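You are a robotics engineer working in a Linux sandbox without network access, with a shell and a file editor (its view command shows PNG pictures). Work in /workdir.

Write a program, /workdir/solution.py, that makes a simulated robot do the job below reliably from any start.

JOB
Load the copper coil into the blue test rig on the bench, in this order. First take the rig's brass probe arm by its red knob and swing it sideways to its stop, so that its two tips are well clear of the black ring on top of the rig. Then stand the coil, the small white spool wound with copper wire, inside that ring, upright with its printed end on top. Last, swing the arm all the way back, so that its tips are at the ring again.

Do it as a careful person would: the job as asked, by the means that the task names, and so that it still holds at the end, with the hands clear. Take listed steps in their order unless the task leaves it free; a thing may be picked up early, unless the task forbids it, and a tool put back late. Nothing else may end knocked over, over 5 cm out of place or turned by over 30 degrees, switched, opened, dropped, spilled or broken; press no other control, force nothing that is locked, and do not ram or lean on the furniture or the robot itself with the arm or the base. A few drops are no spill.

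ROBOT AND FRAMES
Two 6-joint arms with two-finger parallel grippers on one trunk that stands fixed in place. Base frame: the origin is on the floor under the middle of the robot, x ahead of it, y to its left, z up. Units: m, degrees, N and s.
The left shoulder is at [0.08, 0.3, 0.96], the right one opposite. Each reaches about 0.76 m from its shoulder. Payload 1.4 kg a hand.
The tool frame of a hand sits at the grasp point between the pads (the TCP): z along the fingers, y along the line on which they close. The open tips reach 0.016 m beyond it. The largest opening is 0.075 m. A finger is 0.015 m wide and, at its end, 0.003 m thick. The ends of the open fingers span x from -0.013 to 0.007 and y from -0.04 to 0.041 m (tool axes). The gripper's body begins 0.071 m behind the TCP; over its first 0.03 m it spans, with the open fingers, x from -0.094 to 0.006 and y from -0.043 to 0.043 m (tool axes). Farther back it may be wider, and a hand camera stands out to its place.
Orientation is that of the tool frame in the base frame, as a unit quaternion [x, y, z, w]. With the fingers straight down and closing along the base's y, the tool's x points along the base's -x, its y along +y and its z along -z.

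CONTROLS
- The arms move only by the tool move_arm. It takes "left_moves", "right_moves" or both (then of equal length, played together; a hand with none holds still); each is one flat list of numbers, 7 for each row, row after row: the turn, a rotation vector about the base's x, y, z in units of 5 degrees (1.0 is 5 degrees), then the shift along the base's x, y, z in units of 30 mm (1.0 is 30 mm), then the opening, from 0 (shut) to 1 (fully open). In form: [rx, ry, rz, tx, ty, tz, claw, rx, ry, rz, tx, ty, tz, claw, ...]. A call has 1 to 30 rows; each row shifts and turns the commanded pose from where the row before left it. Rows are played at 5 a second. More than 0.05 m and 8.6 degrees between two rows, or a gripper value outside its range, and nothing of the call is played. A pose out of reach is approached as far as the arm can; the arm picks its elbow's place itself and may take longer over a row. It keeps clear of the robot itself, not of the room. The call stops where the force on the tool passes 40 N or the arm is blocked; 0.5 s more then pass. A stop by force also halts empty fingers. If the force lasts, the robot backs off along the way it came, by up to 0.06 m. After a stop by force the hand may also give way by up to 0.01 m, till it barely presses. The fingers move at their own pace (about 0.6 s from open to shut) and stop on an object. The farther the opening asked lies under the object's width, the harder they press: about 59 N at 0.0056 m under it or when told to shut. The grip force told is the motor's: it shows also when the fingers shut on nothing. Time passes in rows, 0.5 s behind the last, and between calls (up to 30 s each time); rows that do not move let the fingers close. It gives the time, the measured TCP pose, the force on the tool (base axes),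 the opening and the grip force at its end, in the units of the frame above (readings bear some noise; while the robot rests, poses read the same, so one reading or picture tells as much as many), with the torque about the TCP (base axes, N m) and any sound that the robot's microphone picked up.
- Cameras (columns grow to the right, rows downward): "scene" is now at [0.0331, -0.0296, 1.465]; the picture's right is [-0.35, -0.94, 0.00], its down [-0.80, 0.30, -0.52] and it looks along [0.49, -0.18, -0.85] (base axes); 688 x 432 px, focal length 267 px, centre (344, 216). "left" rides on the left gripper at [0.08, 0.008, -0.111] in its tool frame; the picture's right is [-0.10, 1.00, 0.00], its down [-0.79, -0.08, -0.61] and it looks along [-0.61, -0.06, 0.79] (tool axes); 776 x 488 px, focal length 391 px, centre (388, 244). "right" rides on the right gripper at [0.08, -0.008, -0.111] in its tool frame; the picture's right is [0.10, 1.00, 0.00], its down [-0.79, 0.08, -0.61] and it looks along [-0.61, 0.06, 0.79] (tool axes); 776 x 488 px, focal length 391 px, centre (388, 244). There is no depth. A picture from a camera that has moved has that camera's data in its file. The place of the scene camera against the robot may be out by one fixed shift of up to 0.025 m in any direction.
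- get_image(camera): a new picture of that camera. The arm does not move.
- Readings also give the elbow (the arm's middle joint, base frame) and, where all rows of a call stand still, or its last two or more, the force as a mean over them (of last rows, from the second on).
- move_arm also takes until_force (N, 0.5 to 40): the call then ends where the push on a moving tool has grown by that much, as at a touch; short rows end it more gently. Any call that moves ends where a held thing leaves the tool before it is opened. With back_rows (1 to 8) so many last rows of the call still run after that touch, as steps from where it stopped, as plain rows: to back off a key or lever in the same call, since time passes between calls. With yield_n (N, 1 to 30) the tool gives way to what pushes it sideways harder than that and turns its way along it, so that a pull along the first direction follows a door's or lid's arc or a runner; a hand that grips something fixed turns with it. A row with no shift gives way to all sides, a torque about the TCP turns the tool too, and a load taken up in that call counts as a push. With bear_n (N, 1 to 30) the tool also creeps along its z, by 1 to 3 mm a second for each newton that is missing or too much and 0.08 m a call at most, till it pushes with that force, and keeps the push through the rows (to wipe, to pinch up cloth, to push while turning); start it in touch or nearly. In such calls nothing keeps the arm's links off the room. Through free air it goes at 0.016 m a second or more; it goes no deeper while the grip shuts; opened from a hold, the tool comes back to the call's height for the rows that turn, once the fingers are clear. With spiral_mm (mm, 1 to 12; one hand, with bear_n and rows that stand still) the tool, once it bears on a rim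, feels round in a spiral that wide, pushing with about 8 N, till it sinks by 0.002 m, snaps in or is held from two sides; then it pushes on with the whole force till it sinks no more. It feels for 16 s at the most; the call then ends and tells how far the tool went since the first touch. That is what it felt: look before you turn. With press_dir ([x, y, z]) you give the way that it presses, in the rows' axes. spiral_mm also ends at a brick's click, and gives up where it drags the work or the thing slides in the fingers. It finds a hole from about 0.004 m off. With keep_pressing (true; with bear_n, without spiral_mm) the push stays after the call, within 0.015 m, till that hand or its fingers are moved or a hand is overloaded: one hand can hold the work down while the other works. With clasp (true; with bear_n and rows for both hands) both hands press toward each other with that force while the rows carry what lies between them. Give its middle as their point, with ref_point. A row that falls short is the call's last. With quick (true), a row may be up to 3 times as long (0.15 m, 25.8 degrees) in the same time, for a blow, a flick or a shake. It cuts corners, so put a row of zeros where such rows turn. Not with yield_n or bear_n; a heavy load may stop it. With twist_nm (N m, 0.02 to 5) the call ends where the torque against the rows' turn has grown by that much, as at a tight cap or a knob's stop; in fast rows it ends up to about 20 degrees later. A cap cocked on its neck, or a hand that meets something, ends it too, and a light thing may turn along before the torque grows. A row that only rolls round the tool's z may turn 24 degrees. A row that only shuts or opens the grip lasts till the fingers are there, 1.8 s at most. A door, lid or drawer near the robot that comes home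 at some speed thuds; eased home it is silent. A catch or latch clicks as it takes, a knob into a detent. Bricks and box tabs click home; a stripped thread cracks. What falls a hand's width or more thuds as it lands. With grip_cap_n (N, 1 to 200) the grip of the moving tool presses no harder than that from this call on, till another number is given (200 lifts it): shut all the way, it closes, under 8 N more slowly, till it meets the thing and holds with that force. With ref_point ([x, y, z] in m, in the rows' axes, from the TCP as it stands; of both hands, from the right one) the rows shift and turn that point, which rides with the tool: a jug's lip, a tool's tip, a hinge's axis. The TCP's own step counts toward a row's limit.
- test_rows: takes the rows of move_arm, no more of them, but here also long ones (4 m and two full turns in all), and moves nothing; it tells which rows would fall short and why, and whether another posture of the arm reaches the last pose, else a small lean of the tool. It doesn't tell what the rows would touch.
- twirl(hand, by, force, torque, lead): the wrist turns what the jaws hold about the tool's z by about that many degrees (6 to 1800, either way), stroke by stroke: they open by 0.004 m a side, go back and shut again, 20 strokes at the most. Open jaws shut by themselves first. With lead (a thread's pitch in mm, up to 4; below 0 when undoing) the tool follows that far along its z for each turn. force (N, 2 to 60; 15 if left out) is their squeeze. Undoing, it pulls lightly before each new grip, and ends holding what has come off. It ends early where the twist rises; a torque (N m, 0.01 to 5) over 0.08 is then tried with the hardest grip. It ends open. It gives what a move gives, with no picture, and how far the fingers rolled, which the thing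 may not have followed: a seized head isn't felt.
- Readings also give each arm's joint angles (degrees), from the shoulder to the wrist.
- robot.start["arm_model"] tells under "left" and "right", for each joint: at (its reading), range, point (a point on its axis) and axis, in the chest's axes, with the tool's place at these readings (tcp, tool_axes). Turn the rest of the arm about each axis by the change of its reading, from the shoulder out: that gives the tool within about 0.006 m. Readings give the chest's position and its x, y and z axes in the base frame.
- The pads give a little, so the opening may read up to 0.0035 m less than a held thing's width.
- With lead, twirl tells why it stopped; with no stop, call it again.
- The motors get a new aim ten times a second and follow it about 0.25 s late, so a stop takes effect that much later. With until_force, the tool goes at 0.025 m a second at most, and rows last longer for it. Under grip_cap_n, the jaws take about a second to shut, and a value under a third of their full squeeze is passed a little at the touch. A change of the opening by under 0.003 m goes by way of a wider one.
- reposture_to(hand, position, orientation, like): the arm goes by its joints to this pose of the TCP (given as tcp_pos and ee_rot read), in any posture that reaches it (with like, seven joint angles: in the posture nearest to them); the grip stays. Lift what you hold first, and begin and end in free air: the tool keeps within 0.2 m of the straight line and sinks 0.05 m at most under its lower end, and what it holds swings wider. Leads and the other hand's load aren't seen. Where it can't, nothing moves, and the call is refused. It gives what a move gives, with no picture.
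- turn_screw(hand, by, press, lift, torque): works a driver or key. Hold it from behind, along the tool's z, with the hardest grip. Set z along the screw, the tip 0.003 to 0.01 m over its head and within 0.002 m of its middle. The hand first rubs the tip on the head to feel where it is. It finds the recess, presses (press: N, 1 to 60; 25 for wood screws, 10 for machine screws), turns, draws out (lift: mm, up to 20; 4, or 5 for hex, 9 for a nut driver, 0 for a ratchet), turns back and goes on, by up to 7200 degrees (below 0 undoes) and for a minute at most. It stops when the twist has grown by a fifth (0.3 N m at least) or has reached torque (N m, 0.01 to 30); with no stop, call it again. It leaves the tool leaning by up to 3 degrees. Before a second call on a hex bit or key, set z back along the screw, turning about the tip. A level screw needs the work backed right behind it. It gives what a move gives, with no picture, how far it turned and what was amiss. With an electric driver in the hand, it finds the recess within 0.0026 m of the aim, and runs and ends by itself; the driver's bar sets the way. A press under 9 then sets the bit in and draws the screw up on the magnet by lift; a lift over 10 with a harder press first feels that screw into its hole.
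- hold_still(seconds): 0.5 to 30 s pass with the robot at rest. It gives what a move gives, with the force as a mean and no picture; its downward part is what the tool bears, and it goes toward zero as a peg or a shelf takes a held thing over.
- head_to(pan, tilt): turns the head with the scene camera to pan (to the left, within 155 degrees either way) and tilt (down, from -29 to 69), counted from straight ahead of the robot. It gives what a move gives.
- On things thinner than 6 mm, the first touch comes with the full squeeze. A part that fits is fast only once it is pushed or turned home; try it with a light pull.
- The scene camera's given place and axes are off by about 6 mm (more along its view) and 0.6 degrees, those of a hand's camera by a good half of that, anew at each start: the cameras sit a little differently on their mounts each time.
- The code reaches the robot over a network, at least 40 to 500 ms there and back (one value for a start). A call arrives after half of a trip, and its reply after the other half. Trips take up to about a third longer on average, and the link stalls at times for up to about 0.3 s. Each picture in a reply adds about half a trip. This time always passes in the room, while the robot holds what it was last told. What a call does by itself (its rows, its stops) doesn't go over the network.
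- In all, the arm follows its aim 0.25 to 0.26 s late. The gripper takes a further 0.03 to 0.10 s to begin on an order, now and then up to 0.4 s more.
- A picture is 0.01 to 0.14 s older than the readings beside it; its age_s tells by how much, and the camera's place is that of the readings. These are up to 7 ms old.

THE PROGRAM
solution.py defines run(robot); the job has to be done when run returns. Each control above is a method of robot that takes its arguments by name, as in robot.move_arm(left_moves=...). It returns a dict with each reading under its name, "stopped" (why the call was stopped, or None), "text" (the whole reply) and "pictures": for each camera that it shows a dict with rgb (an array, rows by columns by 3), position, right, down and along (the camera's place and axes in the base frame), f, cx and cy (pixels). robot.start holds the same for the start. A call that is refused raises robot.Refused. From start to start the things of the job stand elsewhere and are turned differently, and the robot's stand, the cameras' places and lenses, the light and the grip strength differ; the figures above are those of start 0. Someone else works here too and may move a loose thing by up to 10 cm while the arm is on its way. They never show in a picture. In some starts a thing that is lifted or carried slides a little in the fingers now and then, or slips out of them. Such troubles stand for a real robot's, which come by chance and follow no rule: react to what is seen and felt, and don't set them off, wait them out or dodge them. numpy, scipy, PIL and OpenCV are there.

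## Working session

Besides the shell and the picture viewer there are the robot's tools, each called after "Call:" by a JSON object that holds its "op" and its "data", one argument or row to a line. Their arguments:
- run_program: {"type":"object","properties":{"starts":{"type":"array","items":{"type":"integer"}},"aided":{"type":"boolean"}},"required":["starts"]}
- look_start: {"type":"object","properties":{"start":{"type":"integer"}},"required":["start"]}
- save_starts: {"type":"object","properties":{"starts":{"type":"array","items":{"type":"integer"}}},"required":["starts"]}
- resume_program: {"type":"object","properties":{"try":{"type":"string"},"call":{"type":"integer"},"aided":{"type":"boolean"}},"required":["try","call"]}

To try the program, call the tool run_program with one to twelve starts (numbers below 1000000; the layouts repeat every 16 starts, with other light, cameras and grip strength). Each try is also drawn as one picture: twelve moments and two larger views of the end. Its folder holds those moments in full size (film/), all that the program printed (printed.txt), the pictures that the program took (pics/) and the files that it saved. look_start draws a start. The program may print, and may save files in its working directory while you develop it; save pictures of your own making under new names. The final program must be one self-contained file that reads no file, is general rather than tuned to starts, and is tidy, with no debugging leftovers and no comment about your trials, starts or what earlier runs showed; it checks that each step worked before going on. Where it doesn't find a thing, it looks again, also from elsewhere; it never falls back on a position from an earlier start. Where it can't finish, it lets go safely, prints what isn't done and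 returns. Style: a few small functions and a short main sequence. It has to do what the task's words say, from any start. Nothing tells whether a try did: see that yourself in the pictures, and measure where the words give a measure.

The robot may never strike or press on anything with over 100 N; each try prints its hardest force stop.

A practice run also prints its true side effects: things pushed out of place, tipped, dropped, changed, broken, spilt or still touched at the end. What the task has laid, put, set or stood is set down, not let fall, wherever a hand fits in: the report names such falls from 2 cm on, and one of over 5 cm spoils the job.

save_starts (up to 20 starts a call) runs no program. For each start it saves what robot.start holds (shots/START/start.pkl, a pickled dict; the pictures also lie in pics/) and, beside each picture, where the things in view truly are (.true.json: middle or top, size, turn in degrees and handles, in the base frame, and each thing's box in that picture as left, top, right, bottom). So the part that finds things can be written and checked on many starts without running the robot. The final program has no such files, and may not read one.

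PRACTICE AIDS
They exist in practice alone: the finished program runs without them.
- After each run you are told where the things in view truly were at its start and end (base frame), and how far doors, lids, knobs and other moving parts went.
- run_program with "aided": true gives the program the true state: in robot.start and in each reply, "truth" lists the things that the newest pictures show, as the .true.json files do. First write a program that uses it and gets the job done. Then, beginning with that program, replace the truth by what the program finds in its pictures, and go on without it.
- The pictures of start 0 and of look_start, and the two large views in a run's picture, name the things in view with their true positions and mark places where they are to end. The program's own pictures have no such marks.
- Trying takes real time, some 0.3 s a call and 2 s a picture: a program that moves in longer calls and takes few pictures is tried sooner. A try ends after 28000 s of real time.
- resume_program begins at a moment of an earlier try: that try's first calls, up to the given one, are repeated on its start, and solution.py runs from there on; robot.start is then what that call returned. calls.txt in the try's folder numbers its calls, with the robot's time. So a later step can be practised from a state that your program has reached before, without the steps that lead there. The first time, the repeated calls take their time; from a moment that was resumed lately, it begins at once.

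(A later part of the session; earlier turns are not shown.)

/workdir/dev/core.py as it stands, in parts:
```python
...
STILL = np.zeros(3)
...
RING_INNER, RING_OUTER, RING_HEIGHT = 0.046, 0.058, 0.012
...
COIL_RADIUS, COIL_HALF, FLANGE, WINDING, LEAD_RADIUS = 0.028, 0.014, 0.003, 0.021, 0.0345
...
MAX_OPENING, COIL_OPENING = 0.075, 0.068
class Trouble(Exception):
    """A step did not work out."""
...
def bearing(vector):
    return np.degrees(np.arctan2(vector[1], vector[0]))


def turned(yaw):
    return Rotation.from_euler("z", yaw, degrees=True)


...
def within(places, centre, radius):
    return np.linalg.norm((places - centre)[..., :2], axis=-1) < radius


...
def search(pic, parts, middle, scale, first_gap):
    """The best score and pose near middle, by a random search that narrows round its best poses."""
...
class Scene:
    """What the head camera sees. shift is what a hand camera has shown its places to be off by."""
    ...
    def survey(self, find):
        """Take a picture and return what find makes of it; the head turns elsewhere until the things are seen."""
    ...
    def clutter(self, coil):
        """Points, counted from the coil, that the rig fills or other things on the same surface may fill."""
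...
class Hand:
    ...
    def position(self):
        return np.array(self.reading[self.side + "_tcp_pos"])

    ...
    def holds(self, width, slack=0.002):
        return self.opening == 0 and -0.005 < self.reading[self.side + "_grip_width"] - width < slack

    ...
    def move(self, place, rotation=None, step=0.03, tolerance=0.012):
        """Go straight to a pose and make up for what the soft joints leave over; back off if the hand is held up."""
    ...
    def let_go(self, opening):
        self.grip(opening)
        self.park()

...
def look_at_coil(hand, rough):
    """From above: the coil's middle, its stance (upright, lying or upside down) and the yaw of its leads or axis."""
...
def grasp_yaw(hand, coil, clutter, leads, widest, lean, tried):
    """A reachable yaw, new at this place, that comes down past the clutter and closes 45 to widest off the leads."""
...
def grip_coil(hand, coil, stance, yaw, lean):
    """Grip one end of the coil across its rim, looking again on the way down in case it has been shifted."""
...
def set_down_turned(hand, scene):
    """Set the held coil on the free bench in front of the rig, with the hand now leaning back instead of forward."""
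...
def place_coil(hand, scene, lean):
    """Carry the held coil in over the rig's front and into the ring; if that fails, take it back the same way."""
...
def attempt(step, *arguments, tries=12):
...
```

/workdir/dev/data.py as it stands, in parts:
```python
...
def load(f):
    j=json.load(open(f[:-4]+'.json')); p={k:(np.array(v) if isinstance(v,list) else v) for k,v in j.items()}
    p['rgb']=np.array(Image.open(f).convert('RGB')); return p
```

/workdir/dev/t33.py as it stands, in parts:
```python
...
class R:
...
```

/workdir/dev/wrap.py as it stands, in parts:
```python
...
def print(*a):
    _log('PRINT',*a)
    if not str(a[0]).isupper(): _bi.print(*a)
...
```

```bash
cd /workdir; cat dev/core.py | sed -n 331,620p
```

```text
    def least_lean(self, place):
        """The farther and higher a place is, the more the fingers have to lean forward to point at it."""
        return np.clip(25 + 140 * (self.reach_to(place) - 0.49) + 80 * (place[2] - BENCH_Z - COIL_HALF), 25, 52)

    def play(self, turn, shift, count, **options):
        """Turn (a rotation vector) and shift the hand in so many even rows."""
        row = [*(turn / (5 * count)), *(shift / (0.03 * count)), self.opening]
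        self.reading = self.robot.move_arm(**{self.side + "_moves": [float(x) for x in row] * count}, **options)
        if self.reading["stopped"]:
            raise Trouble(f"the {self.side} hand was stopped: {self.reading['stopped']}")

    def move(self, place, rotation=None, step=0.03, tolerance=0.012):
        """Go straight to a pose and make up for what the soft joints leave over; back off if the hand is held up."""
        rotation = rotation or self.rotation
        for correction in range(4):
            shift, turn = place - self.position, (rotation * self.rotation.inv()).as_rotvec(degrees=True)
            count = int(np.clip(np.ceil(max(np.linalg.norm(shift), np.linalg.norm(turn) / 200) / step), 1, 30))
            self.play(turn, shift, count)
            miss = place - self.position
            if np.linalg.norm(miss) < tolerance:
                return
            if correction and miss @ shift > (tolerance + 0.008) * np.linalg.norm(shift):
                self.play(-turn, -shift, count)
                raise Trouble(f"the {self.side} hand does not get to its place")

    def grip(self, opening, force=30):
        self.opening = opening / MAX_OPENING
        self.play(STILL, STILL, 2, grip_cap_n=force)

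    def look(self):
        return take_picture(self.robot, self.side, self.rotation.apply(self.camera_shift))

    def park(self):
        """Rise clear of the bench, then wait beside it with open fingers, out of the scene camera's view."""
        yaw = bearing(self.rotation.apply([0, 1, 0])) - 90
        lean = np.degrees(np.arcsin(self.rotation.apply(UP) @ ahead(yaw)))
        rise = max(1.03 - self.position[2], 0)
        self.move(self.position + rise * (UP - 0.2 * ahead(yaw)), attitude(yaw, max(lean, 15)), tolerance=0.1)
        self.opening = 1.0
        self.move(np.array([0.33, 1.2 * self.shoulder[1], 1.12]), attitude(0, 50), tolerance=0.02)

    def let_go(self, opening):
        self.grip(opening)
        self.park()

    def calibrate(self):
        """Find where the camera sits on this hand, from its picture of the open fingers against the wall."""
        self.park()
        pic = self.look()
        parts = [(self.rotation.apply(FINGER_END * [1, side, 1]), -1.5 * pic["tone"][..., 1]) for side in (-1, 1)]
        seen, _ = fit(pic, parts, self.position, 0.004, 0.2, 0.2, "fingers")
        self.camera_shift += self.rotation.inv().apply(self.position - seen)


# ---------------------------------------------------------------- the probe arm

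def take_knob(hand, knob, yaw):
    """Come down on the knob from behind, along the arm, and grip its two sides."""
    rotation = attitude(yaw, 45)
    hand.move(knob - 0.04 * ahead(yaw) + 0.065 * UP, rotation)
    knob = see_knob(hand.look(), knob, yaw, 0.018)
    hand.move(knob - 0.01 * ahead(yaw) + 0.038 * UP, rotation, tolerance=0.006)
    for _ in range(3):
        knob = see_knob(hand.look(), knob, yaw, 0.006)
        if np.linalg.norm(knob - hand.position) < 0.005:
            break
        hand.move(knob, rotation, step=0.012, tolerance=0.003)
    hand.grip(0, force=15)
    if not hand.holds(2 * KNOB_HALF[1], slack=0.005):
        raise Trouble("the fingers missed the knob")


def swing_arm(hand, scene, goal, way):
    """Swing the probe arm by its knob, to the left (way 1) or right (-1), against its stop at the yaw goal."""
    knob, yaw = scene.survey(scene.find_arm)
    try:
        take_knob(hand, knob, yaw)
        scene.shift += (hand.position - knob) * [1, 1, 0]
        pivot = KNOB_TO_PIVOT * ahead(yaw)
        hand.play((goal - yaw) * UP, STILL, int(abs(goal - yaw) / 3) + 1, ref_point=pivot.tolist())
        before, onward = hand.position, ahead(goal - 90 * way)
        hand.play(STILL, 0.012 * onward, 4)
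        at_stop = (hand.position - before) @ onward < 0.008
        hand.play(STILL, -0.01 * onward, 2)
    finally:
        hand.let_go(MAX_OPENING)
    _, yaw = scene.survey(scene.find_arm)
    if not at_stop or way * (goal - yaw) > 4:
        raise Trouble("the probe arm is not at its stop")


# ---------------------------------------------------------------- the coil

def look_at_coil(hand, rough):
    """From above: the coil's middle, its stance (upright, lying or upside down) and the yaw of its leads or axis."""
    coil, yaw = rough, bearing(rough - hand.shoulder) / 2
    rotation = attitude(yaw, hand.least_lean(rough))
    for distance in (0.15, 0.112):
        hand.move(np.r_[coil[:2], rough[2]] - rotation.apply([-0.005, 0, distance]), rotation)
        pic = hand.look()
        coil, tilt = see_coil(pic, coil, 0.015, [STANDING, *map(lying, yaw + np.arange(-80, 81, 20))], least=0.27)
    axis, ink = tilt.apply(UP), see_print(pic, coil, tilt)
    if axis[2] < 0.5:
        return coil, "lying", bearing(axis)
    if np.linalg.norm(ink) < 0.0015:
        return coil, "upside down", see_leads(pic, coil, tilt)
    return coil, "upright", bearing(ink) + 84


def grasp_offset(yaw):
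    return 0.006 * UP - 0.003 * ahead(yaw)


def grasp_yaw(hand, coil, clutter, leads, widest, lean, tried):
    """A reachable yaw, new at this place, that comes down past the clutter and closes 45 to widest off the leads."""
    others, edge = KDTree(clutter), np.vstack([HAND_EDGE, HAND_EDGE * [1, -1, 1]])
    way_down = np.arange(0, 0.05, 0.01)[:, None, None] * UP
    straight, freedom = bearing(coil - hand.shoulder), np.clip(300 * (0.72 - hand.reach_to(coil)), 10, 75)

    def cost(yaw):
        gaps, _ = others.query(grasp_offset(yaw) + attitude(yaw, lean).apply(edge) + way_down)
        crowding = (ramp(gaps.min(axis=0), 0.025, 0.004) ** 3).sum()
        off = abs((yaw - leads) % 180 - 90)
        on_leads = ramp(off, 45, 25) ** 3 + 3 * ramp(off, 28, 20) + ramp(off, widest, widest + 15)
        repeating = sum(ramp(abs(yaw - old), 25, 0) for place, old in tried if within(place, coil, 0.025))
        return crowding + on_leads + repeating + 1e-4 * (yaw - straight / 3) ** 2

    best = min(np.arange(max(straight - freedom, -60), min(straight + freedom, 60), 2), key=cost)
    tried.append((coil, best))
    return best


def grip_coil(hand, coil, stance, yaw, lean):
    """Grip one end of the coil across its rim, looking again on the way down in case it has been shifted."""
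    rotation, standing = attitude(yaw, lean), stance != "lying"
    offset = grasp_offset(yaw) if standing else -COIL_HALF * ahead(yaw)
    for height, leeway in ((0.052, 0.025), (0.037, 0.012), (0.024, 0.008)):
        hand.move(coil + offset + height * UP, rotation, step=0.35 * height, tolerance=0.13 * height)
        before = coil
        if standing:
            coil, _ = (see_coil if height > 0.03 else see_winding)(hand.look(), coil, leeway / 2)
        else:
            coil, _ = see_coil(hand.look(), coil, leeway / 2, [lying(yaw)], least=0.15)
        if np.linalg.norm(coil - before) > leeway:
            raise Trouble("the coil has moved")
    hand.move(coil + offset, rotation, step=0.012, tolerance=0.0025)
    hand.grip(0, force=35)
    if not hand.holds(2 * COIL_RADIUS, slack=0.002 if standing else 0.015):
        raise Trouble("the fingers missed the coil")


def set_down_turned(hand, scene):
    """Set the held coil on the free bench in front of the rig, with the hand now leaning back instead of forward."""
    spot = scene.ring + turned(scene.rig_yaw).apply([-0.205, 0.09, BENCH_Z + 0.033 - RIG_Z])
    yaw = scene.rig_yaw + 55
    hand.move(hand.position + 0.045 * UP - 0.015 * ahead(scene.rig_yaw), step=0.02)
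    hand.move(np.r_[spot[:2], hand.position[2]], attitude(yaw, 15), step=0.02)
    hand.move(spot + 0.025 * UP, attitude(yaw, -35), step=0.02)
    hand.move(spot, attitude(yaw, -35), step=0.008, tolerance=0.008)


def turn_coil(hand, scene, rough, tried):
    """Give a fallen coil a quarter turn: from upside down onto its side, or from its side onto its far end."""
    try:
        coil, stance, yaw = look_at_coil(hand, rough)
        if stance == "lying":
            first = bearing(coil - hand.shoulder) - 70
            grip_coil(hand, coil, stance, first + (yaw - first) % 180, hand.least_lean(coil))
        elif stance == "upside down":
            yaw = grasp_yaw(hand, coil, scene.clutter(rough), yaw, 45, 45, tried)
            grip_coil(hand, coil, stance, yaw, 45)
        if stance != "upright":
            set_down_turned(hand, scene)
    finally:
        hand.let_go(COIL_OPENING)


def lower_into_ring(hand, ring, yaw, rotation):
    """Line the held coil up with the ring, both seen in the same picture, and set it down."""
    for height, spread in ((0.028, 0.012), (0.018, 0.006), (0.001, 0.006)):
        if not hand.holds(2 * COIL_RADIUS):
            raise Trouble("the coil has left the fingers")
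        pic = hand.look()
        coil, _ = see_winding(pic, hand.position - grasp_offset(yaw), 0.006)
        ring, tilt = see_ring(pic, ring, spread)
        goal = ring + tilt.apply((COIL_HALF + height) * UP)
        hand.move(hand.position + goal - coil, rotation, step=0.01, tolerance=0.003)
    hand.play(STILL, -0.005 * UP, 2)


def place_coil(hand, scene, lean):
    """Carry the held coil in over the rig's front and into the ring; if that fails, take it back the same way."""
    yaw = np.clip(bearing(scene.ring - hand.shoulder), scene.rig_yaw - 30, scene.rig_yaw + 15)
    rotation, over_ring = attitude(yaw, lean), scene.ring + 0.06 * UP
    route = [(np.r_[hand.position[:2], over_ring[2]] - 0.015 * ahead(scene.rig_yaw), hand.rotation),
             (over_ring - 0.16 * ahead(min(yaw, scene.rig_yaw)), rotation),
             (over_ring - 0.06 * ahead(yaw), rotation)]
    way_back = [(hand.position, hand.rotation)]
    try:
        for pose in route:
            hand.move(*pose, step=0.02)
            way_back.insert(0, pose)
        way_back.insert(0, (over_ring, rotation))
        lower_into_ring(hand, scene.ring, yaw, rotation)
    except Trouble:
        for pose in way_back if hand.holds(2 * COIL_RADIUS) else []:
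            hand.move(*pose, step=0.02, tolerance=0.005)
        raise


def load_coil(hands, scene, tried):
    """Stand the coil in the ring with the hand that reaches best; tried collects the places and yaws of grips."""
    rough = scene.survey(scene.find_coil)
    hand = min(hands, key=lambda h: max(h.reach_to(scene.ring), h.reach_to(rough) + 0.05) - 0.01 * (h.side == "left"))
    lean = max(45, 50 + 200 * (hand.reach_to(scene.ring) - 0.618))
    try:
        coil, stance, leads = look_at_coil(hand, rough)
        if stance == "upright":
            yaw = grasp_yaw(hand, coil, scene.clutter(rough), leads, 90, lean, tried)
            grip_coil(hand, coil, stance, yaw, lean)
            place_coil(hand, scene, lean)
    finally:
        hand.let_go(COIL_OPENING)
    if stance != "upright":
        turn_coil(hands[0], scene, rough, tried)
        raise Trouble(f"the coil was {stance}")
    if np.linalg.norm(scene.survey(scene.find_coil) - scene.ring - COIL_HALF * UP) > 0.016:
        raise Trouble("the coil is not in the ring")


# ---------------------------------------------------------------- the job

def attempt(step, *arguments, tries=12):
    for remaining in reversed(range(tries)):
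        try:
            return step(*arguments)
        except Trouble as trouble:
            if not remaining:
                raise
            print(f"Trying again: {trouble}.")


def run(robot):
    left, right, scene = Hand(robot, "left"), Hand(robot, "right"), Scene(robot)
    to_do = ["swing the probe arm clear", "stand the coil in the ring", "swing the probe arm back"]
    try:
        attempt(left.calibrate)
        attempt(right.calibrate)
        _, shut = scene.survey(scene.find_arm)
        scene.rig_yaw = shut - ARM_TRAVEL
        attempt(swing_arm, right, scene, scene.rig_yaw, -1)
        to_do.pop(0)
        attempt(load_coil, (left, right), scene, [])
        to_do.pop(0)
        attempt(swing_arm, right, scene, shut, 1)
    except (Trouble, robot.Refused) as trouble:
        print(f"Gave up: {trouble}. Not done: {', '.join(to_do)}.")
```

```bash
cd /workdir; cat dev/wrap.py; cat dev/t33.py; cat dev/t36.py; cat dev/t37.py; ls runs/020_start2009 runs/020_start2009/pics | head -120; nproc
```

```text
# ================= development logging only =================
import pickle as _pk, traceback as _tb, builtins as _bi
_L=open('dev.txt','w'); _FITS=[]; _T={}
def _log(*a): _bi.print(*a,file=_L); _L.flush()
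def print(*a):
    _log('PRINT',*a)
    if not str(a[0]).isupper(): _bi.print(*a)
def _r(v,k=1000): return np.round(np.array(v)*k).astype(int).tolist()
def _tr():
    c=_T.get('inductor coil'); a=_T.get('driver test rig contact arm')
    return (f" | {_r(c['centre'])} t{c.get('tilt')} y{c.get('yaw')}" if c else '')+(f" a{a['now']:.0f}" if a else '')
class _R:
    def __init__(s,r): s.r=r; s.start=r.start; s.Refused=r.Refused; s.n=0
    def __getattr__(s,name):
        def call(**k):
            out=getattr(s.r,name)(**k); s.n+=1
            for t in out.get('truth',[]): _T[t['name']]=t
            if name=='move_arm':
                h='left' if 'left_moves' in k else 'right'; R=Rotation.from_quat(out[h+'_ee_rot']); z=R.apply([0,0,1]); y=R.apply([0,1,0])
                ex=[l for l in out['text'].split('\n') if not l.startswith(('time','left_','right_','chest','head pan')) and 'joints allow' not in l]
                _log(f"{s.n} t={out['time']} {h[0]} n={len(k[h+'_moves'])//7} p={_r(out[h+'_tcp_pos'])} yaw={np.degrees(np.arctan2(-y[0],y[1])):.0f} lean={np.degrees(np.arcsin(z[0]*y[1]-z[1]*y[0])):.0f} F={_r(out[h+'_ft_force'],1)} w={out[h+'_grip_width']}"+_tr(),*ex)
            _T['n']=s.n
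            return out
        return call
_fit=fit; _search=search; _S=[0]
def search(*a):
    s=_search(*a); _S[0]=max(_S[0],s[0]); return s
def fit(pic,parts,guess,spread,tilt,least,name,*a,**k):
    _S[0]=-9
    c,R=_fit(pic,parts,guess,spread,tilt,-1,name,*a,**k)
    _log(f"   FIT {name} #{len(_FITS)} at={_r(c)} d={_r(c-guess)} tilt={_r(R.as_rotvec(degrees=True)[:2],1)} score={_S[0]:.2f}"+_tr())
    _FITS.append(dict(name=name,pic={k:pic[k] for k in('position','right','down','along','f','cx','cy')},jpg=cv2.imencode('.png',pic['rgb'])[1],solids=[p[0] for p in parts],guess=guess,spread=spread,c=c,rv=R.as_rotvec(),score=_S[0],call=_T.get('n'),truth=dict(_T)))
    if _S[0]<least: raise Trouble(f"the hand camera does not see the {name}")
    return c,R
_peak=peak
def peak(places,score,least,name):
    p=places.reshape(-1,3)[score.argmax()]; sec=np.where(within(places,p,.06),-9,score).max()
    _log(f"   PEAK {name} at={_r(p)} score={score.max():.2f} second={sec:.2f}"+_tr())
    return _peak(places,score,least,name)
_fa=Scene.find_arm
def _fa2(s):
    o=_fa(s); _log(f"   ARMYAW {o[1]:.1f}"); return o
Scene.find_arm=_fa2
_lk=look_at_coil
def look_at_coil(*a):
    o=_lk(*a); _log('   LOOK',o[1],round(float(o[2])),_tr()); return o
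_sp=see_print
def see_print(*a):
    o=_sp(*a); _log(f'   INK {np.linalg.norm(o):.4f}'); return o
_run=run
def run(robot):
    try: _run(_R(robot))
    except Exception: _log(_tb.format_exc()); raise
    finally: _pk.dump(_FITS,open('fits.pkl','wb'))
import sys; sys.path.insert(0,'/workdir/dev')
import json,numpy as np,cv2
from PIL import Image
import core
class R:
    def __init__(s,f): s.f=f
    def head_to(s,**k): pass
    def get_image(s,camera):
        j=json.load(open(s.f+'.json')); p={k:np.array(v) if isinstance(v,list) else v for k,v in j.items()}
        p['rgb']=np.array(Image.open(s.f+'.png').convert('RGB')); return {'pictures':{camera:p}}
if __name__=='__main__':
    print(json.load(open(sys.argv[1]+'.json')))
    ims=[]
    for f in sys.argv[1:]:
        s=core.Scene(R(f)); knob,yaw=s.survey(s.find_arm); print(f,knob,yaw)
        u,v=core.project(s.pic,s.ring).round().astype(int); sl=np.s_[v-40:v+40,u-30:u+110]
        a=s.pic['rgb'][sl]; b=np.dstack([255*s.pic['brass'][sl]]*3).astype('uint8')
        ims.append(cv2.resize(np.vstack([a,b]),None,fx=4,fy=4,interpolation=cv2.INTER_NEAREST))
    Image.fromarray(np.hstack(ims)).save('/tmp/o.png')
import sys; sys.path.insert(0,'/workdir/dev')
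import numpy as np,core
from core import *
from t33 import R
s=Scene(R('/workdir/runs/020_start2009/pics/047_scene')); rough=s.survey(s.find_coil); print(rough,s.ring)
C=s.clutter(rough); others=KDTree(C); edge=np.vstack([HAND_EDGE,HAND_EDGE*[1,-1,1]]); way=np.arange(0,.05,.01)[:,None,None]*UP
w=np.array([.44,-.31])-[.6,-.05]+s.ring[:2]-rough[:2]; print('woofer rel',w,np.linalg.norm(w),bearing(w))
for yaw in range(-60,61,6):
    P=grasp_offset(yaw)+attitude(yaw,48).apply(edge); g,_=others.query(P+way)
    off=abs((yaw-39)%180-90)
    print(yaw,'old %.2f new %.2f'%((ramp(g[0],.025,.004)**3).sum(),(ramp(g.min(0),.025,.004)**3).sum()),'mingap %.0f'%(1000*g.min()),'true %.0f'%(1000*(np.linalg.norm(P[P[:,2]<.06,:2]-w,axis=1).min()-.082)),'leads %.2f'%(ramp(off,45,25)**3+3*ramp(off,28,20)))
from PIL import Image, ImageDraw
places,rgb=plan_view(s.pic,s.pic['rgb'],BENCH_Z)
i,j=np.unravel_index(np.linalg.norm(places[...,:2]-rough[:2],axis=2).argmin(),places.shape[:2])
crop=rgb[i-80:i+80,j-80:j+80][::-1,::-1]; ims=[Image.fromarray(crop.copy()).resize((480,480),Image.LANCZOS)]
for h in (.01,.07):
    im=ims[0].copy(); d=ImageDraw.Draw(im)
    for p in C[abs(C[:,2]+COIL_HALF-h)<.003]: d.point((240-p[1]*1500,240-p[0]*1500),fill=(255,0,0))
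    for c,r in ((w,.082),((0,0),.028)): d.ellipse((240-(c[1]+r)*1500,240-(c[0]+r)*1500,240-(c[1]-r)*1500,240-(c[0]-r)*1500),outline=(0,255,0))
    ims.append(im)
Image.fromarray(np.hstack(ims)).save('/tmp/o.png')
import sys; sys.path.insert(0,'/workdir/dev')
import numpy as np,core,glob
from core import *
from t33 import R
from multiprocessing import Pool
def f(d):
    out=[]; seen=[]
    for p in sorted(glob.glob(d+'/pics/*scene.png'))[3:]:
        s=Scene(R(p[:-4]))
        try: rough=s.survey(s.find_coil)
        except Trouble: continue
        if any(np.linalg.norm(rough-q)<.03 for q in seen) or within(rough,s.ring,.02): continue
        seen.append(rough); C=s.clutter(rough); r=np.linalg.norm(C[:,:2],axis=1)
        out.append((round(r.min()*1000),int((r<.028).sum()),p[14:-10],np.round(1000*(rough-s.ring)).astype(int).tolist()))
    return out
with Pool(2) as P: A=sum(P.map(f,[d for d in sorted(glob.glob('/workdir/runs/0*')) if int(d[14:17])>=10]),[])
print(len(A))
for a in sorted(A)[:22]: print(*a)
runs/020_start2009:
calls.txt
film
film.png
pics
printed.txt
solution.py

runs/020_start2009/pics:
000_left.json
000_left.png
000_right.json
000_right.png
000_scene.json
000_scene.png
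003_left.json
003_left.png
007_right.json
007_right.png
009_scene.json
009_scene.png
011_scene.json
011_scene.png
013_right.json
013_right.png
015_right.json
015_right.png
019_right.json
019_right.png
031_scene.json
031_scene.png
033_scene.json
033_scene.png
035_right.json
035_right.png
038_right.json
038_right.png
041_right.json
041_right.png
047_scene.json
047_scene.png
049_right.json
049_right.png
052_right.json
052_right.png
062_scene.json
062_scene.png
064_right.json
064_right.png
067_right.json
067_right.png
077_scene.json
077_scene.png
079_right.json
079_right.png
082_right.json
082_right.png
091_scene.json
091_scene.png
093_right.json
093_right.png
096_right.json
096_right.png
105_scene.json
105_scene.png
107_right.json
107_right.png
110_right.json
110_right.png
121_scene.json
121_scene.png
123_right.json
123_right.png
125_right.json
125_right.png
128_right.json
128_right.png
131_right.json
131_right.png
134_right.json
134_right.png
145_right.json
145_right.png
147_right.json
147_right.png
151_right.json
151_right.png
160_scene.json
160_scene.png
162_scene.json
162_scene.png
164_right.json
164_right.png
166_right.json
166_right.png
171_right.json
171_right.png
181_scene.json
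181_scene.png
2
```

```bash
cd /workdir; cut -c1-170 runs/020_start2009/calls.txt | sed -n 28,75p; cat runs/020_start2009/printed.txt
```

```text
28 37.9 s get_image
29 40.7 s move_arm
30 40.8 s get_image
31 50.0 s move_arm
32 50.2 s get_image
33 61.2 s move_arm
34 61.3 s get_image
35 64.0 s move_arm
36 65.4 s move_arm
37 67.8 s move_arm
38 68.9 s head_to
39 69.0 s get_image
40 71.4 s move_arm
41 71.5 s get_image
42 80.2 s move_arm
43 80.4 s get_image
44 91.7 s move_arm
45 92.7 s move_arm
46 93.8 s move_arm
47 95.5 s move_arm
48 96.7 s move_arm
49 98.7 s move_arm
50 99.8 s head_to
51 100.0 s get_image
52 102.5 s move_arm
53 102.6 s get_image
54 113.3 s move_arm
55 113.4 s get_image
56 125.8 s move_arm
57 126.8 s move_arm
58 127.8 s move_arm
59 129.0 s move_arm
60 130.2 s move_arm
61 132.2 s move_arm
62 133.3 s head_to
63 133.4 s get_image
64 136.0 s move_arm
65 136.1 s get_image
66 146.7 s move_arm
67 146.8 s get_image
68 158.7 s move_arm
69 159.8 s move_arm
70 160.8 s move_arm
71 162.5 s move_arm
72 163.8 s move_arm
73 165.8 s move_arm
74 166.9 s head_to
75 167.0 s get_image
Trying again: the hand camera does not see the coil.
Trying again: the right hand does not get to its place.
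Trying again: the right hand does not get to its place.
Trying again: the right hand does not get to its place.
Trying again: the right hand does not get to its place.
Trying again: the right hand does not get to its place.
```

```bash
cd /workdir; time timeout 200 python dev/t36.py
```

```text
[ 0.384 -0.222  0.874] [ 0.576 -0.058  0.935]
woofer rel [ 0.032 -0.096] 0.10119288512538807 -71.56505117707786
-60 old 2.21 new 4.51 mingap 2 true 8 leads 4.00
-54 old 2.30 new 4.53 mingap 2 true 4 leads 4.00
-48 old 2.54 new 5.07 mingap 3 true -1 leads 4.00
-42 old 2.75 new 5.16 mingap 2 true -5 leads 4.00
-36 old 3.01 new 5.18 mingap 2 true -9 leads 4.00
-30 old 3.34 new 5.35 mingap 2 true -12 leads 3.62
-24 old 3.51 new 5.54 mingap 2 true -15 leads 1.10
-18 old 3.62 new 6.18 mingap 2 true -18 leads 0.22
-12 old 4.00 new 6.73 mingap 2 true -21 leads 0.03
-6 old 4.50 new 6.95 mingap 2 true -24 leads 0.00
0 old 5.42 new 6.95 mingap 1 true -26 leads 0.00
6 old 5.56 new 6.94 mingap 1 true -27 leads 0.00
12 old 5.46 new 6.94 mingap 1 true -27 leads 0.00
18 old 5.40 new 6.94 mingap 1 true -27 leads 0.00
24 old 5.37 new 6.94 mingap 1 true -31 leads 0.00
30 old 5.31 new 6.95 mingap 1 true -38 leads 0.00
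36 old 5.31 new 6.94 mingap 1 true -45 leads 0.00
42 old 5.33 new 6.94 mingap 1 true -51 leads 0.00
48 old 5.31 new 6.94 mingap 1 true -55 leads 0.00
54 old 5.25 new 6.94 mingap 1 true -57 leads 0.00
60 old 5.15 new 7.00 mingap 1 true -55 leads 0.00
real	0m3.235s
user	0m1.547s
sys	0m0.220s
```

View /workdir/runs/020_start2009/pics/047_scene.png

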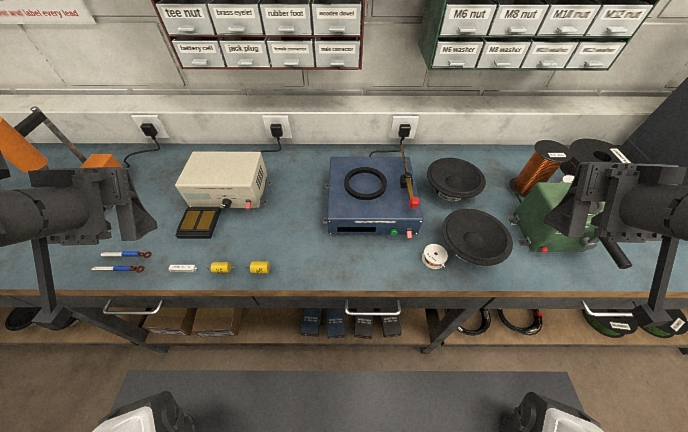

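```bash
cd /workdir; cat > dev/t37.py <<'EOF'
import sys; sys.path.insert(0,'/workdir/dev')
import numpy as np,core,glob,re
from core import *
from t33 import R
A=[]
for d in sorted(glob.glob('/workdir/runs/0*')):
    n=int(re.search(r'runs/(\d+)_',d).group(1))
    if n<14: continue
    seen=[]
    for p in sorted(glob.glob(d+'/pics/*scene.png'))[3:-2]:
        s=Scene(R(p[:-4]))
        try: rough=s.survey(s.find_coil)
        except Trouble: continue
        if any(np.linalg.norm(rough-q)<.03 for q in seen) or within(rough,s.ring,.02): continue
        seen.append(rough); C=s.clutter(rough); r=np.linalg.norm(C[:,:2],axis=1)
        A.append((round(r.min()*1000),int((r<.028).sum()),int((r<.035).sum()),p[14:-10],np.round(1000*(rough-s.ring)).astype(int).tolist()))
print(len(A))
for a in sorted(A)[:22]: print(*a)
EOF
time timeout 500 python dev/t37.py
```

```text
77
0 4263 6510 016_start7/pics/060 [-90, 44, 14]
0 4263 6811 016_start0/pics/059 [-84, 44, 14]
0 4263 6811 016_start13/pics/065 [-78, 36, 14]
0 4263 6811 016_start14/pics/062 [-22, 22, 14]
0 4263 6811 017_start13/pics/062 [-76, 56, 14]
8 1470 2548 015_start8/pics/066 [-126, -12, -61]
12 276 649 020_start2009/pics/047 [-192, -164, -61]
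18 581 1393 018_start11/pics/092 [-136, 60, -61]
27 1 1 018_start1/pics/089 [-160, -42, -61]
28 0 448 015_start1/pics/031 [-146, 64, -61]
30 0 301 018_start1/pics/031 [-148, 64, -61]
34 0 1 016_start4/pics/035 [-174, -56, -61]
34 0 1 017_start4/pics/035 [-174, -56, -61]
36 0 0 020_start2004/pics/030 [-176, -56, -61]
38 0 0 014_start7/pics/023 [-178, -60, -61]
38 0 0 015_start3/pics/064 [-156, 16, -61]
38 0 0 016_start4/pics/052 [-210, -148, -61]
38 0 0 020_start2001/pics/035 [-156, 66, -61]
40 0 0 015_start1/pics/074 [-186, -122, -61]
40 0 0 015_start2/pics/030 [-158, 2, -61]
40 0 0 018_start2/pics/034 [-158, 0, -61]
40 0 0 019_start1005/pics/034 [-180, -54, -61]
real	1m48.552s
user	1m44.840s
sys	0m5.392s
```

```bash
cd /workdir; ls shots | head -40 | tr '\n' ' '; python - <<'EOF'
import json,glob,numpy as np
seen=set()
for d in sorted(glob.glob('shots/*'),key=lambda s:int(s.split('/')[1])):
    n=int(d.split('/')[1])
    if n%16 in seen: continue
    fs=glob.glob(d+'/pics/*scene.true.json')
    if not fs: continue
    seen.add(n%16)
    T=json.load(open(fs[0]))
    T=T if isinstance(T,list) else T.get('things',T)
    if n==0: print([ (t['name']) for t in T]); print([t for t in T if 'rig' in t['name']][:2])
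    rig=[t for t in T if t['name']=='driver test rig']
    if not rig: print(n,'no rig'); continue
    rig=rig[0]; c=np.array(rig.get('centre',rig.get('top'))); y=np.radians(rig.get('yaw',0))
    R=np.array([[np.cos(y),np.sin(y)],[-np.sin(y),np.cos(y)]])
    out=[]
    for t in T:
        p=np.array(t.get('centre',t.get('top',[9,9,9])))
        if 'rig' in t['name']: continue
        if np.linalg.norm((p-c)[:2])<0.36 and p[0]<c[0] and p[2]>0.85: out.append((t['name'][:10],np.round(1000*(p-c)[:2]).astype(int).tolist()))
    print(n,np.round(c,3),rig.get('yaw'),out)
EOF
```

```text
0 1 10 11 12 13 14 15 2 3 4 5 6 7 8 9 ['driver test rig contact arm', 'inductor coil', 'driver test rig cradle', 'coil winder crank', 'capacitor', 'capacitor', 'coil winder reset button', 'coil winder chuck', 'power resistor', 'component meter power switch', 'woofer', 'sleeved lead', 'sleeved lead', 'coil winder supply spool', 'driver test rig sweep button', 'crossover drawer']
[{'name': 'driver test rig contact arm', 'centre': [0.527, -0.15, 0.969], 'handles': [[0.5, -0.197, 0.978]], 'moves': 'turns', 'axis': [0.0, 0.0, 1.0], 'pivot': [0.55, -0.11, 0.96], 'now': 60.0, 'shut_open': [0.0, 60.0], 'box': [254, 137, 341, 152]}, {'name': 'driver test rig cradle', 'top': [0.55, 0.0, 0.935], 'size': [0.092, 0.092], 'yaw': -90.0}]
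0 no rig
1 no rig
2 no rig
3 no rig
4 no rig
5 no rig
6 no rig
7 no rig
8 no rig
9 no rig
10 no rig
11 no rig
12 no rig
13 no rig
14 no rig
15 no rig
```

```bash
cd /workdir; python - <<'EOF'
import json,glob,numpy as np
for n in range(16):
    fs=glob.glob(f'shots/{n}/pics/*scene.true.json')
    T=json.load(open(fs[0]))
    T=T if isinstance(T,list) else T.get('things',T)
    rig=[t for t in T if t['name']=='driver test rig cradle']
    if not rig: print(n,'no rig'); continue
    rig=rig[0]; c=np.array(rig.get('centre',rig.get('top')))
    out=[]
    for t in T:
        p=np.array(t.get('centre',t.get('top',[9,9,9])))
        if 'rig' in t['name']: continue
        if np.linalg.norm((p-c)[:2])<0.38 and p[0]<c[0] and p[2]>0.85: out.append(t['name'][:5]+str(np.round(1000*(p-c)[:2]).astype(int).tolist()).replace(' ',''))
    print(n,np.round(c[:2],2),round(rig.get('yaw')+90),*out)
EOF
```

```text
0 [0.55 0.  ] 0 induc[-184,86] capac[-220,260] compo[-42,322] woofe[-160,-260]
1 [ 0.6  -0.05] 0 induc[-152,66] capac[-220,260] woofe[-160,-260] compo[-42,322]
2 [0.6 0. ] 0 induc[-156,3] capac[-220,260] woofe[-160,-260] compo[-42,322]
3 [0.6 0. ] 0 induc[-206,-46] capac[-220,260] woofe[-160,-260] compo[-42,322]
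4 [0.6 0. ] 0 induc[-174,-56] capac[-220,260] woofe[-160,-260] compo[-42,322]
5 [ 0.55 -0.05] 0 induc[-178,11] compo[-42,322] capac[-220,260] woofe[-160,-260]
6 [ 0.55 -0.05] 0 induc[-170,36] capac[-220,260] compo[-42,322] woofe[-160,-260]
7 [0.6 0.1] 0 induc[-227,2] capac[-220,260] woofe[-160,-260]
8 [0.6 0. ] 0 induc[-174,159] capac[-220,260] woofe[-160,-260] compo[-42,322]
9 [ 0.6  -0.05] 0 induc[-240,-86] capac[-220,260] woofe[-160,-260] compo[-42,322]
10 [0.6 0.1] 0 induc[-230,40] capac[-220,260] woofe[-160,-260]
11 [0.55 0.  ] 0 induc[-209,-109] capac[-220,260] compo[-42,322] woofe[-160,-260]
12 [0.55 0.05] 0 induc[-177,167] capac[-220,260] compo[-42,322] woofe[-160,-260]
13 [0.6 0. ] 0 induc[-180,-55] capac[-220,260] woofe[-160,-260] compo[-42,322]
14 [ 0.55 -0.05] 0 induc[-195,-60] capac[-220,260] compo[-42,322] woofe[-160,-260]
15 [0.6 0. ] 0 induc[-235,-24] capac[-220,260] woofe[-160,-260] compo[-42,322]
```

```bash
cd /workdir; cp dev/core.py dev/core_v5.py; python - <<'EOF'
s=open('dev/core.py').read()
def rep(a,b):
    global s
    assert s.count(a)==1,(a,s.count(a)); s=s.replace(a,b)
rep('''    if not hand.holds(2 * COIL_RADIUS, slack=0.002 if standing else 0.015):
        raise Trouble("the fingers missed the coil")

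''','''    if not hand.holds(2 * COIL_RADIUS, slack=0.017 if stance in ("lying", "hemmed in") else 0.002):
        raise Trouble("the fingers missed the coil")


def draw_out(hand, scene, coil, yaw):
    """Slide the coil out from under the rim of another thing, to the free bench in front of the rig."""
    spot = scene.ring + turned(scene.rig_yaw).apply([-0.205, -0.07, 0])
    grip_coil(hand, coil, "hemmed in", yaw, 45)
    hand.move(np.r_[spot[:2], hand.position[2]], step=0.01)

''')
rep('''            set_down_turned(hand, scene)
    finally:
        hand.let_go(COIL_OPENING)
''','''            set_down_turned(hand, scene)
    finally:
        hand.let_go(MAX_OPENING)
''')
rep('''    try:
        coil, stance, leads = look_at_coil(hand, rough)
        if stance == "upright":
            yaw = grasp_yaw(hand, coil, scene.clutter(rough), leads, 90, lean, tried)
            grip_coil(hand, coil, stance, yaw, lean)
            place_coil(hand, scene, lean)
    finally:
        hand.let_go(COIL_OPENING)
''','''    clutter = scene.clutter(rough)
    overhang = clutter[within(clutter, STILL, COIL_RADIUS) & (clutter[:, 2] > 0)]
    try:
        coil, stance, leads = look_at_coil(hand, rough)
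        if stance == "upright" and len(overhang) > 20:
            draw_out(hand, scene, coil, grasp_yaw(hand, coil, clutter, bearing(overhang.mean(axis=0)), 90, 45, tried))
            raise Trouble("the coil was hemmed in")
        if stance == "upright":
            grip_coil(hand, coil, stance, grasp_yaw(hand, coil, clutter, leads, 90, lean, tried), lean)
            place_coil(hand, scene, lean)
    finally:
        hand.let_go(RING_OPENING if within(hand.position, scene.ring, RING_OUTER) else MAX_OPENING)
''')
s=s.replace('COIL_OPENING','RING_OPENING')
open('dev/core.py','w').write(s)
EOF
cat > dev/resume_h.py <<'EOF'


def run(robot):
    left, right, scene = Hand(robot, "left"), Hand(robot, "right"), Scene(robot)
    attempt(left.calibrate); attempt(right.calibrate)
    _, clear = scene.survey(scene.find_arm)
    scene.rig_yaw = clear
    attempt(swing_arm, right, scene, scene.rig_yaw, -1)
    attempt(load_coil, (left, right), scene, [])
    attempt(swing_arm, right, scene, clear + 60, 1)
EOF
cat dev/core.py dev/resume_h.py dev/wrap.py > solution.py; awk 'length>120' dev/core.py; cut -c1-120 runs/020_start2009/calls.txt | sed -n 20,40p
```

```text
20 28.9 s move_arm
21 29.9 s move_arm
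22 31.3 s move_arm
23 32.5 s move_arm
24 35.2 s move_arm
25 36.3 s head_to
26 36.4 s get_image
27 37.7 s head_to
28 37.9 s get_image
29 40.7 s move_arm
30 40.8 s get_image
31 50.0 s move_arm
32 50.2 s get_image
33 61.2 s move_arm
34 61.3 s get_image
35 64.0 s move_arm
36 65.4 s move_arm
37 67.8 s move_arm
38 68.9 s head_to
39 69.0 s get_image
40 71.4 s move_arm
```

Call:
{"op": "resume_program", "data": {
  "try": "runs/020_start2009",
  "call": 37
}}

```text
start 2009: the program ran to its end; ended at 220 s after 100 calls; force stops 0; side effects: none; picture: runs/024_start2009/film.png
truly, at the start (base frame, m): driver test rig contact arm middle [0.577, -0.2, 0.969], turned to 60.0 degrees (shut 0.0, open 60.0); inductor coil middle [0.36, -0.136, 0.874], turned -141.0 degrees; driver test rig cradle top [0.6, -0.05, 0.935], turned -90.0 degrees; capacitor middle [0.38, 0.305, 0.872], turned -90.0 degrees; capacitor middle [0.38, 0.21, 0.874], turned -90.0 degrees; coil winder crank middle [0.39, -0.565, 0.956], turned to 0.0 degrees (shut 0.0, open 360.0); power resistor middle [0.38, 0.4, 0.867], turned -90.0 degrees; coil winder reset button middle [0.421, -0.485, 0.89], slid to -0.0 (shut 0.0, open 0.004); coil winder chuck middle [0.485, -0.54, 0.995], turned to 0.0 degrees (shut 0.0, open 360.0); woofer middle [0.44, -0.31, 0.895], turned -90.0 degrees; component meter range dial middle [0.56, 0.33, 0.9], turned to 0.0 degrees (shut 0.0, open 120.0); component meter power switch middle [0.558, 0.272, 0.895], turned to -25.0 degrees (shut -25.0, open 25.0); sleeved lead middle [0.38, 0.559, 0.865], turned -90.0 degrees; sleeved lead middle [0.42, 0.559, 0.865], turned -90.0 degrees; driver test rig power switch middle [0.468, -0.16, 0.888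], turned to -25.0 degrees (shut -25.0, open 25.0); coil winder supply spool middle [0.65, -0.54, 0.943], turned to 0.0 degrees (shut 0.0, open 360.0)
truly, at the end (base frame, m): driver test rig contact arm middle [0.577, -0.2, 0.969], turned to 60.0 degrees (shut 0.0, open 60.0); inductor coil middle [0.599, -0.051, 0.949], turned -136.0 degrees; driver test rig cradle top [0.6, -0.05, 0.935], turned -90.0 degrees; woofer middle [0.443, -0.314, 0.895], turned -97.0 degrees; capacitor middle [0.38, 0.305, 0.872], turned -90.0 degrees; power resistor middle [0.38, 0.4, 0.867], turned -90.0 degrees; coil winder chuck middle [0.485, -0.54, 0.995], turned to 0.0 degrees (shut 0.0, open 360.0); coil winder crank middle [0.39, -0.565, 0.956], turned to 0.0 degrees (shut 0.0, open 360.0); coil winder reset button middle [0.421, -0.485, 0.89], slid to -0.0 (shut 0.0, open 0.004); capacitor middle [0.38, 0.21, 0.874], turned -90.0 degrees; component meter range dial middle [0.56, 0.33, 0.9], turned to 0.0 degrees (shut 0.0, open 120.0); sleeved lead middle [0.38, 0.559, 0.865], turned -90.0 degrees; component meter power switch middle [0.558, 0.272, 0.895], turned to -25.0 degrees (shut -25.0, open 25.0); sleeved lead middle [0.42, 0.559, 0.865], turned -90.0 degrees; driver test rig power switch middle [0.468, -0.16, 0.888], turned to -25.0 degrees (shut -25.0, open 25.0); driver test rig sweep button middle [0.471, -0.12, 0.893], slid to -0.0 (shut 0.0, open 0.004)
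truly, parts that move: driver test rig contact arm turns from 0 (shut) to 60 (open) degrees: 60 at the start, -0 to 60 on the way, 60 at the end; coil winder crank turns from 0 (shut) to 360 (open) degrees: 0 at the start, 0 to 0 on the way, 0 at the end; coil winder reset button slides from 0 (shut) to 4 (open) mm: -0 at the start, -0 to -0 on the way, -0 at the end; coil winder chuck turns from 0 (shut) to 360 (open) degrees: 0 at the start, 0 to 0 on the way, 0 at the end; component meter range dial turns from 0 (shut) to 120 (open) degrees: 0 at the start, 0 to 0 on the way, 0 at the end; component meter power switch turns from -25 (shut) to 25 (open) degrees: -25 at the start, -25 to -25 on the way, -25 at the end; driver test rig power switch turns from -25 (shut) to 25 (open) degrees: -25 at the start, -25 to -25 on the way, -25 at the end; coil winder supply spool turns from 0 (shut) to 360 (open) degrees: 0 at the start, 0 to 0 on the way, 0 at the end
Trying again: the coil was hemmed in.
```

```bash
cd /workdir; awk '/PEAK coil/{f=1} f' runs/024_start2009/dev.txt | head -60 | cut -c1-150
```

```text
   PEAK coil at=[418, -216, 888] score=0.82 second=0.19
31 t=102.7 r n=7 p=[347, -223, 1010] yaw=7 lean=25 F=[-4, -2, -3] w=0.0744
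   FIT coil #5 at=[416, -217, 872] d=[-2, -1, -2] tilt=[-1, 0] score=0.53
33 t=109.0 r n=2 p=[366, -220, 979] yaw=7 lean=25 F=[0, 0, 2] w=0.0744
   FIT coil #6 at=[416, -218, 872] d=[0, -1, 0] tilt=[-1, 0] score=0.52
   INK 0.0141
   LOOK upright 218 
35 t=120.6 r n=18 p=[406, -225, 941] yaw=-55 lean=46 F=[-5, -1, 7] w=0.0746
36 t=121.5 r n=1 p=[407, -224, 939] yaw=-55 lean=46 F=[-9, -2, 10] w=0.0749
37 t=122.3 r n=1 p=[408, -221, 937] yaw=-56 lean=46 F=[-9, 1, 14] w=0.0749
38 t=123.1 r n=1 p=[432, -202, 908] yaw=-58 lean=43 F=[1, 2, 6] w=0.0746
   FIT coil #7 at=[412, -220, 875] d=[-4, -2, 2] tilt=[-1, 1] score=0.57
40 t=125.2 r n=3 p=[418, -209, 908] yaw=-57 lean=43 F=[4, 3, 0] w=0.0744
41 t=126.2 r n=2 p=[407, -219, 916] yaw=-56 lean=45 F=[2, 2, -1] w=0.0744
   FIT coil #8 at=[410, -219, 875] d=[-2, 1, 0] tilt=[-1, 1] score=0.58
43 t=128.2 r n=2 p=[409, -216, 913] yaw=-56 lean=45 F=[-3, -2, 0] w=0.0744
44 t=129.0 r n=1 p=[409, -217, 905] yaw=-55 lean=45 F=[1, 2, 2] w=0.0744
   FIT coil's winding #9 at=[411, -220, 874] d=[0, -1, 0] tilt=[-5, -2] score=0.81
46 t=130.7 r n=3 p=[409, -217, 878] yaw=-56 lean=45 F=[-1, 0, 2] w=0.0744
47 t=132.1 r n=2 p=[409, -218, 878] yaw=-56 lean=45 F=[0, 0, 3] w=0.0691
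48 t=134.7 r n=10 p=[403, -125, 879] yaw=-56 lean=46 F=[-4, -5, 0] w=0.0691
49 t=135.9 r n=2 p=[403, -124, 878] yaw=-56 lean=46 F=[-2, -3, 0] w=0.0749
50 t=137.5 r n=6 p=[392, -109, 973] yaw=-56 lean=46 F=[0, -1, -2] w=0.0749 right hand out of reach, approached as far as the arm can: row 5 (row 5: jo
51 t=140.2 r n=10 p=[328, -358, 1124] yaw=-0 lean=50 F=[-2, 1, -6] w=0.0749
PRINT Trying again: the coil was hemmed in.
   PEAK ring at=[610, -52, 940] score=0.76 second=0.16
   PEAK coil at=[412, -130, 888] score=0.94 second=0.20
54 t=144.3 r n=9 p=[345, -146, 1008] yaw=13 lean=25 F=[0, -2, -1] w=0.0749
   FIT coil #10 at=[410, -126, 873] d=[-2, 4, -1] tilt=[-1, 0] score=0.52
56 t=153.3 r n=2 p=[360, -137, 978] yaw=13 lean=25 F=[0, -1, 1] w=0.0749
   FIT coil #11 at=[409, -126, 874] d=[0, 0, 0] tilt=[0, -1] score=0.52
   INK 0.0143
   LOOK upright 217 
58 t=163.1 r n=7 p=[407, -127, 927] yaw=9 lean=46 F=[-1, -2, 0] w=0.0749
   FIT coil #12 at=[409, -127, 875] d=[0, -1, 1] tilt=[-1, 0] score=0.57
60 t=164.8 r n=1 p=[408, -127, 920] yaw=9 lean=48 F=[1, 1, 2] w=0.0749
   FIT coil #13 at=[409, -126, 875] d=[0, 0, 0] tilt=[-1, -1] score=0.58
62 t=166.7 r n=2 p=[407, -127, 908] yaw=9 lean=47 F=[0, 0, 3] w=0.0749
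   FIT coil's winding #14 at=[409, -126, 876] d=[0, 0, 0] tilt=[0, -5] score=0.81
64 t=168.4 r n=3 p=[405, -127, 882] yaw=9 lean=47 F=[0, 0, 2] w=0.0749
65 t=170.2 r n=2 p=[405, -127, 880] yaw=10 lean=47 F=[0, -1, 1] w=0.0554
66 t=172.0 r n=6 p=[385, -130, 979] yaw=10 lean=45 F=[0, -2, -4] w=0.0554
67 t=172.8 r n=1 p=[390, -126, 995] yaw=9 lean=47 F=[4, 1, -2] w=0.0554
68 t=174.4 r n=5 p=[450, -54, 999] yaw=14 lean=48 F=[-5, -3, -3] w=0.0554
69 t=176.3 r n=6 p=[552, -64, 995] yaw=15 lean=47 F=[-9, -4, -4] w=0.0554
   FIT coil's winding #15 at=[556, -63, 990] d=[1, 0, 0] tilt=[-1, -1] score=0.93
   FIT ring #16 at=[606, -50, 937] d=[-4, 2, 2] tilt=[-1, 0] score=0.58
71 t=179.4 r n=6 p=[601, -50, 987] yaw=15 lean=47 F=[-12, -6, -6] w=0.0554
   FIT coil's winding #17 at=[605, -49, 981] d=[1, 1, 1] tilt=[-1, 0] score=0.93
   FIT ring #18 at=[605, -51, 938] d=[-1, -1, 1] tilt=[-1, -1] score=0.49
73 t=181.6 r n=2 p=[601, -53, 976] yaw=15 lean=46 F=[2, 1, 1] w=0.0554
   FIT coil's winding #19 at=[605, -51, 970] d=[1, 1, 0] tilt=[-2, 0] score=0.94
   FIT ring #20 at=[606, -51, 939] d=[1, 0, 0] tilt=[-1, -1] score=0.48
75 t=183.9 r n=2 p=[604, -51, 959] yaw=15 lean=48 F=[9, 6, 4] w=0.0552
76 t=184.8 r n=1 p=[600, -52, 958] yaw=15 lean=47 F=[-12, -6, -4] w=0.0552
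77 t=185.8 r n=2 p=[600, -53, 958] yaw=15 lean=47 F=[0, 0, 2] w=0.0552
78 t=187.0 r n=2 p=[600, -53, 958] yaw=15 lean=47 F=[-4, -2, 0] w=0.0684
79 t=188.2 r n=3 p=[591, -58, 1020] yaw=15 lean=47 F=[-4, -3, -5] w=0.0684
80 t=191.6 r n=14 p=[330, -359, 1130] yaw=-0 lean=51 F=[1, 1, -2] w=0.0749
   PEAK ring at=[614, -54, 940] score=0.64 second=0.17
```

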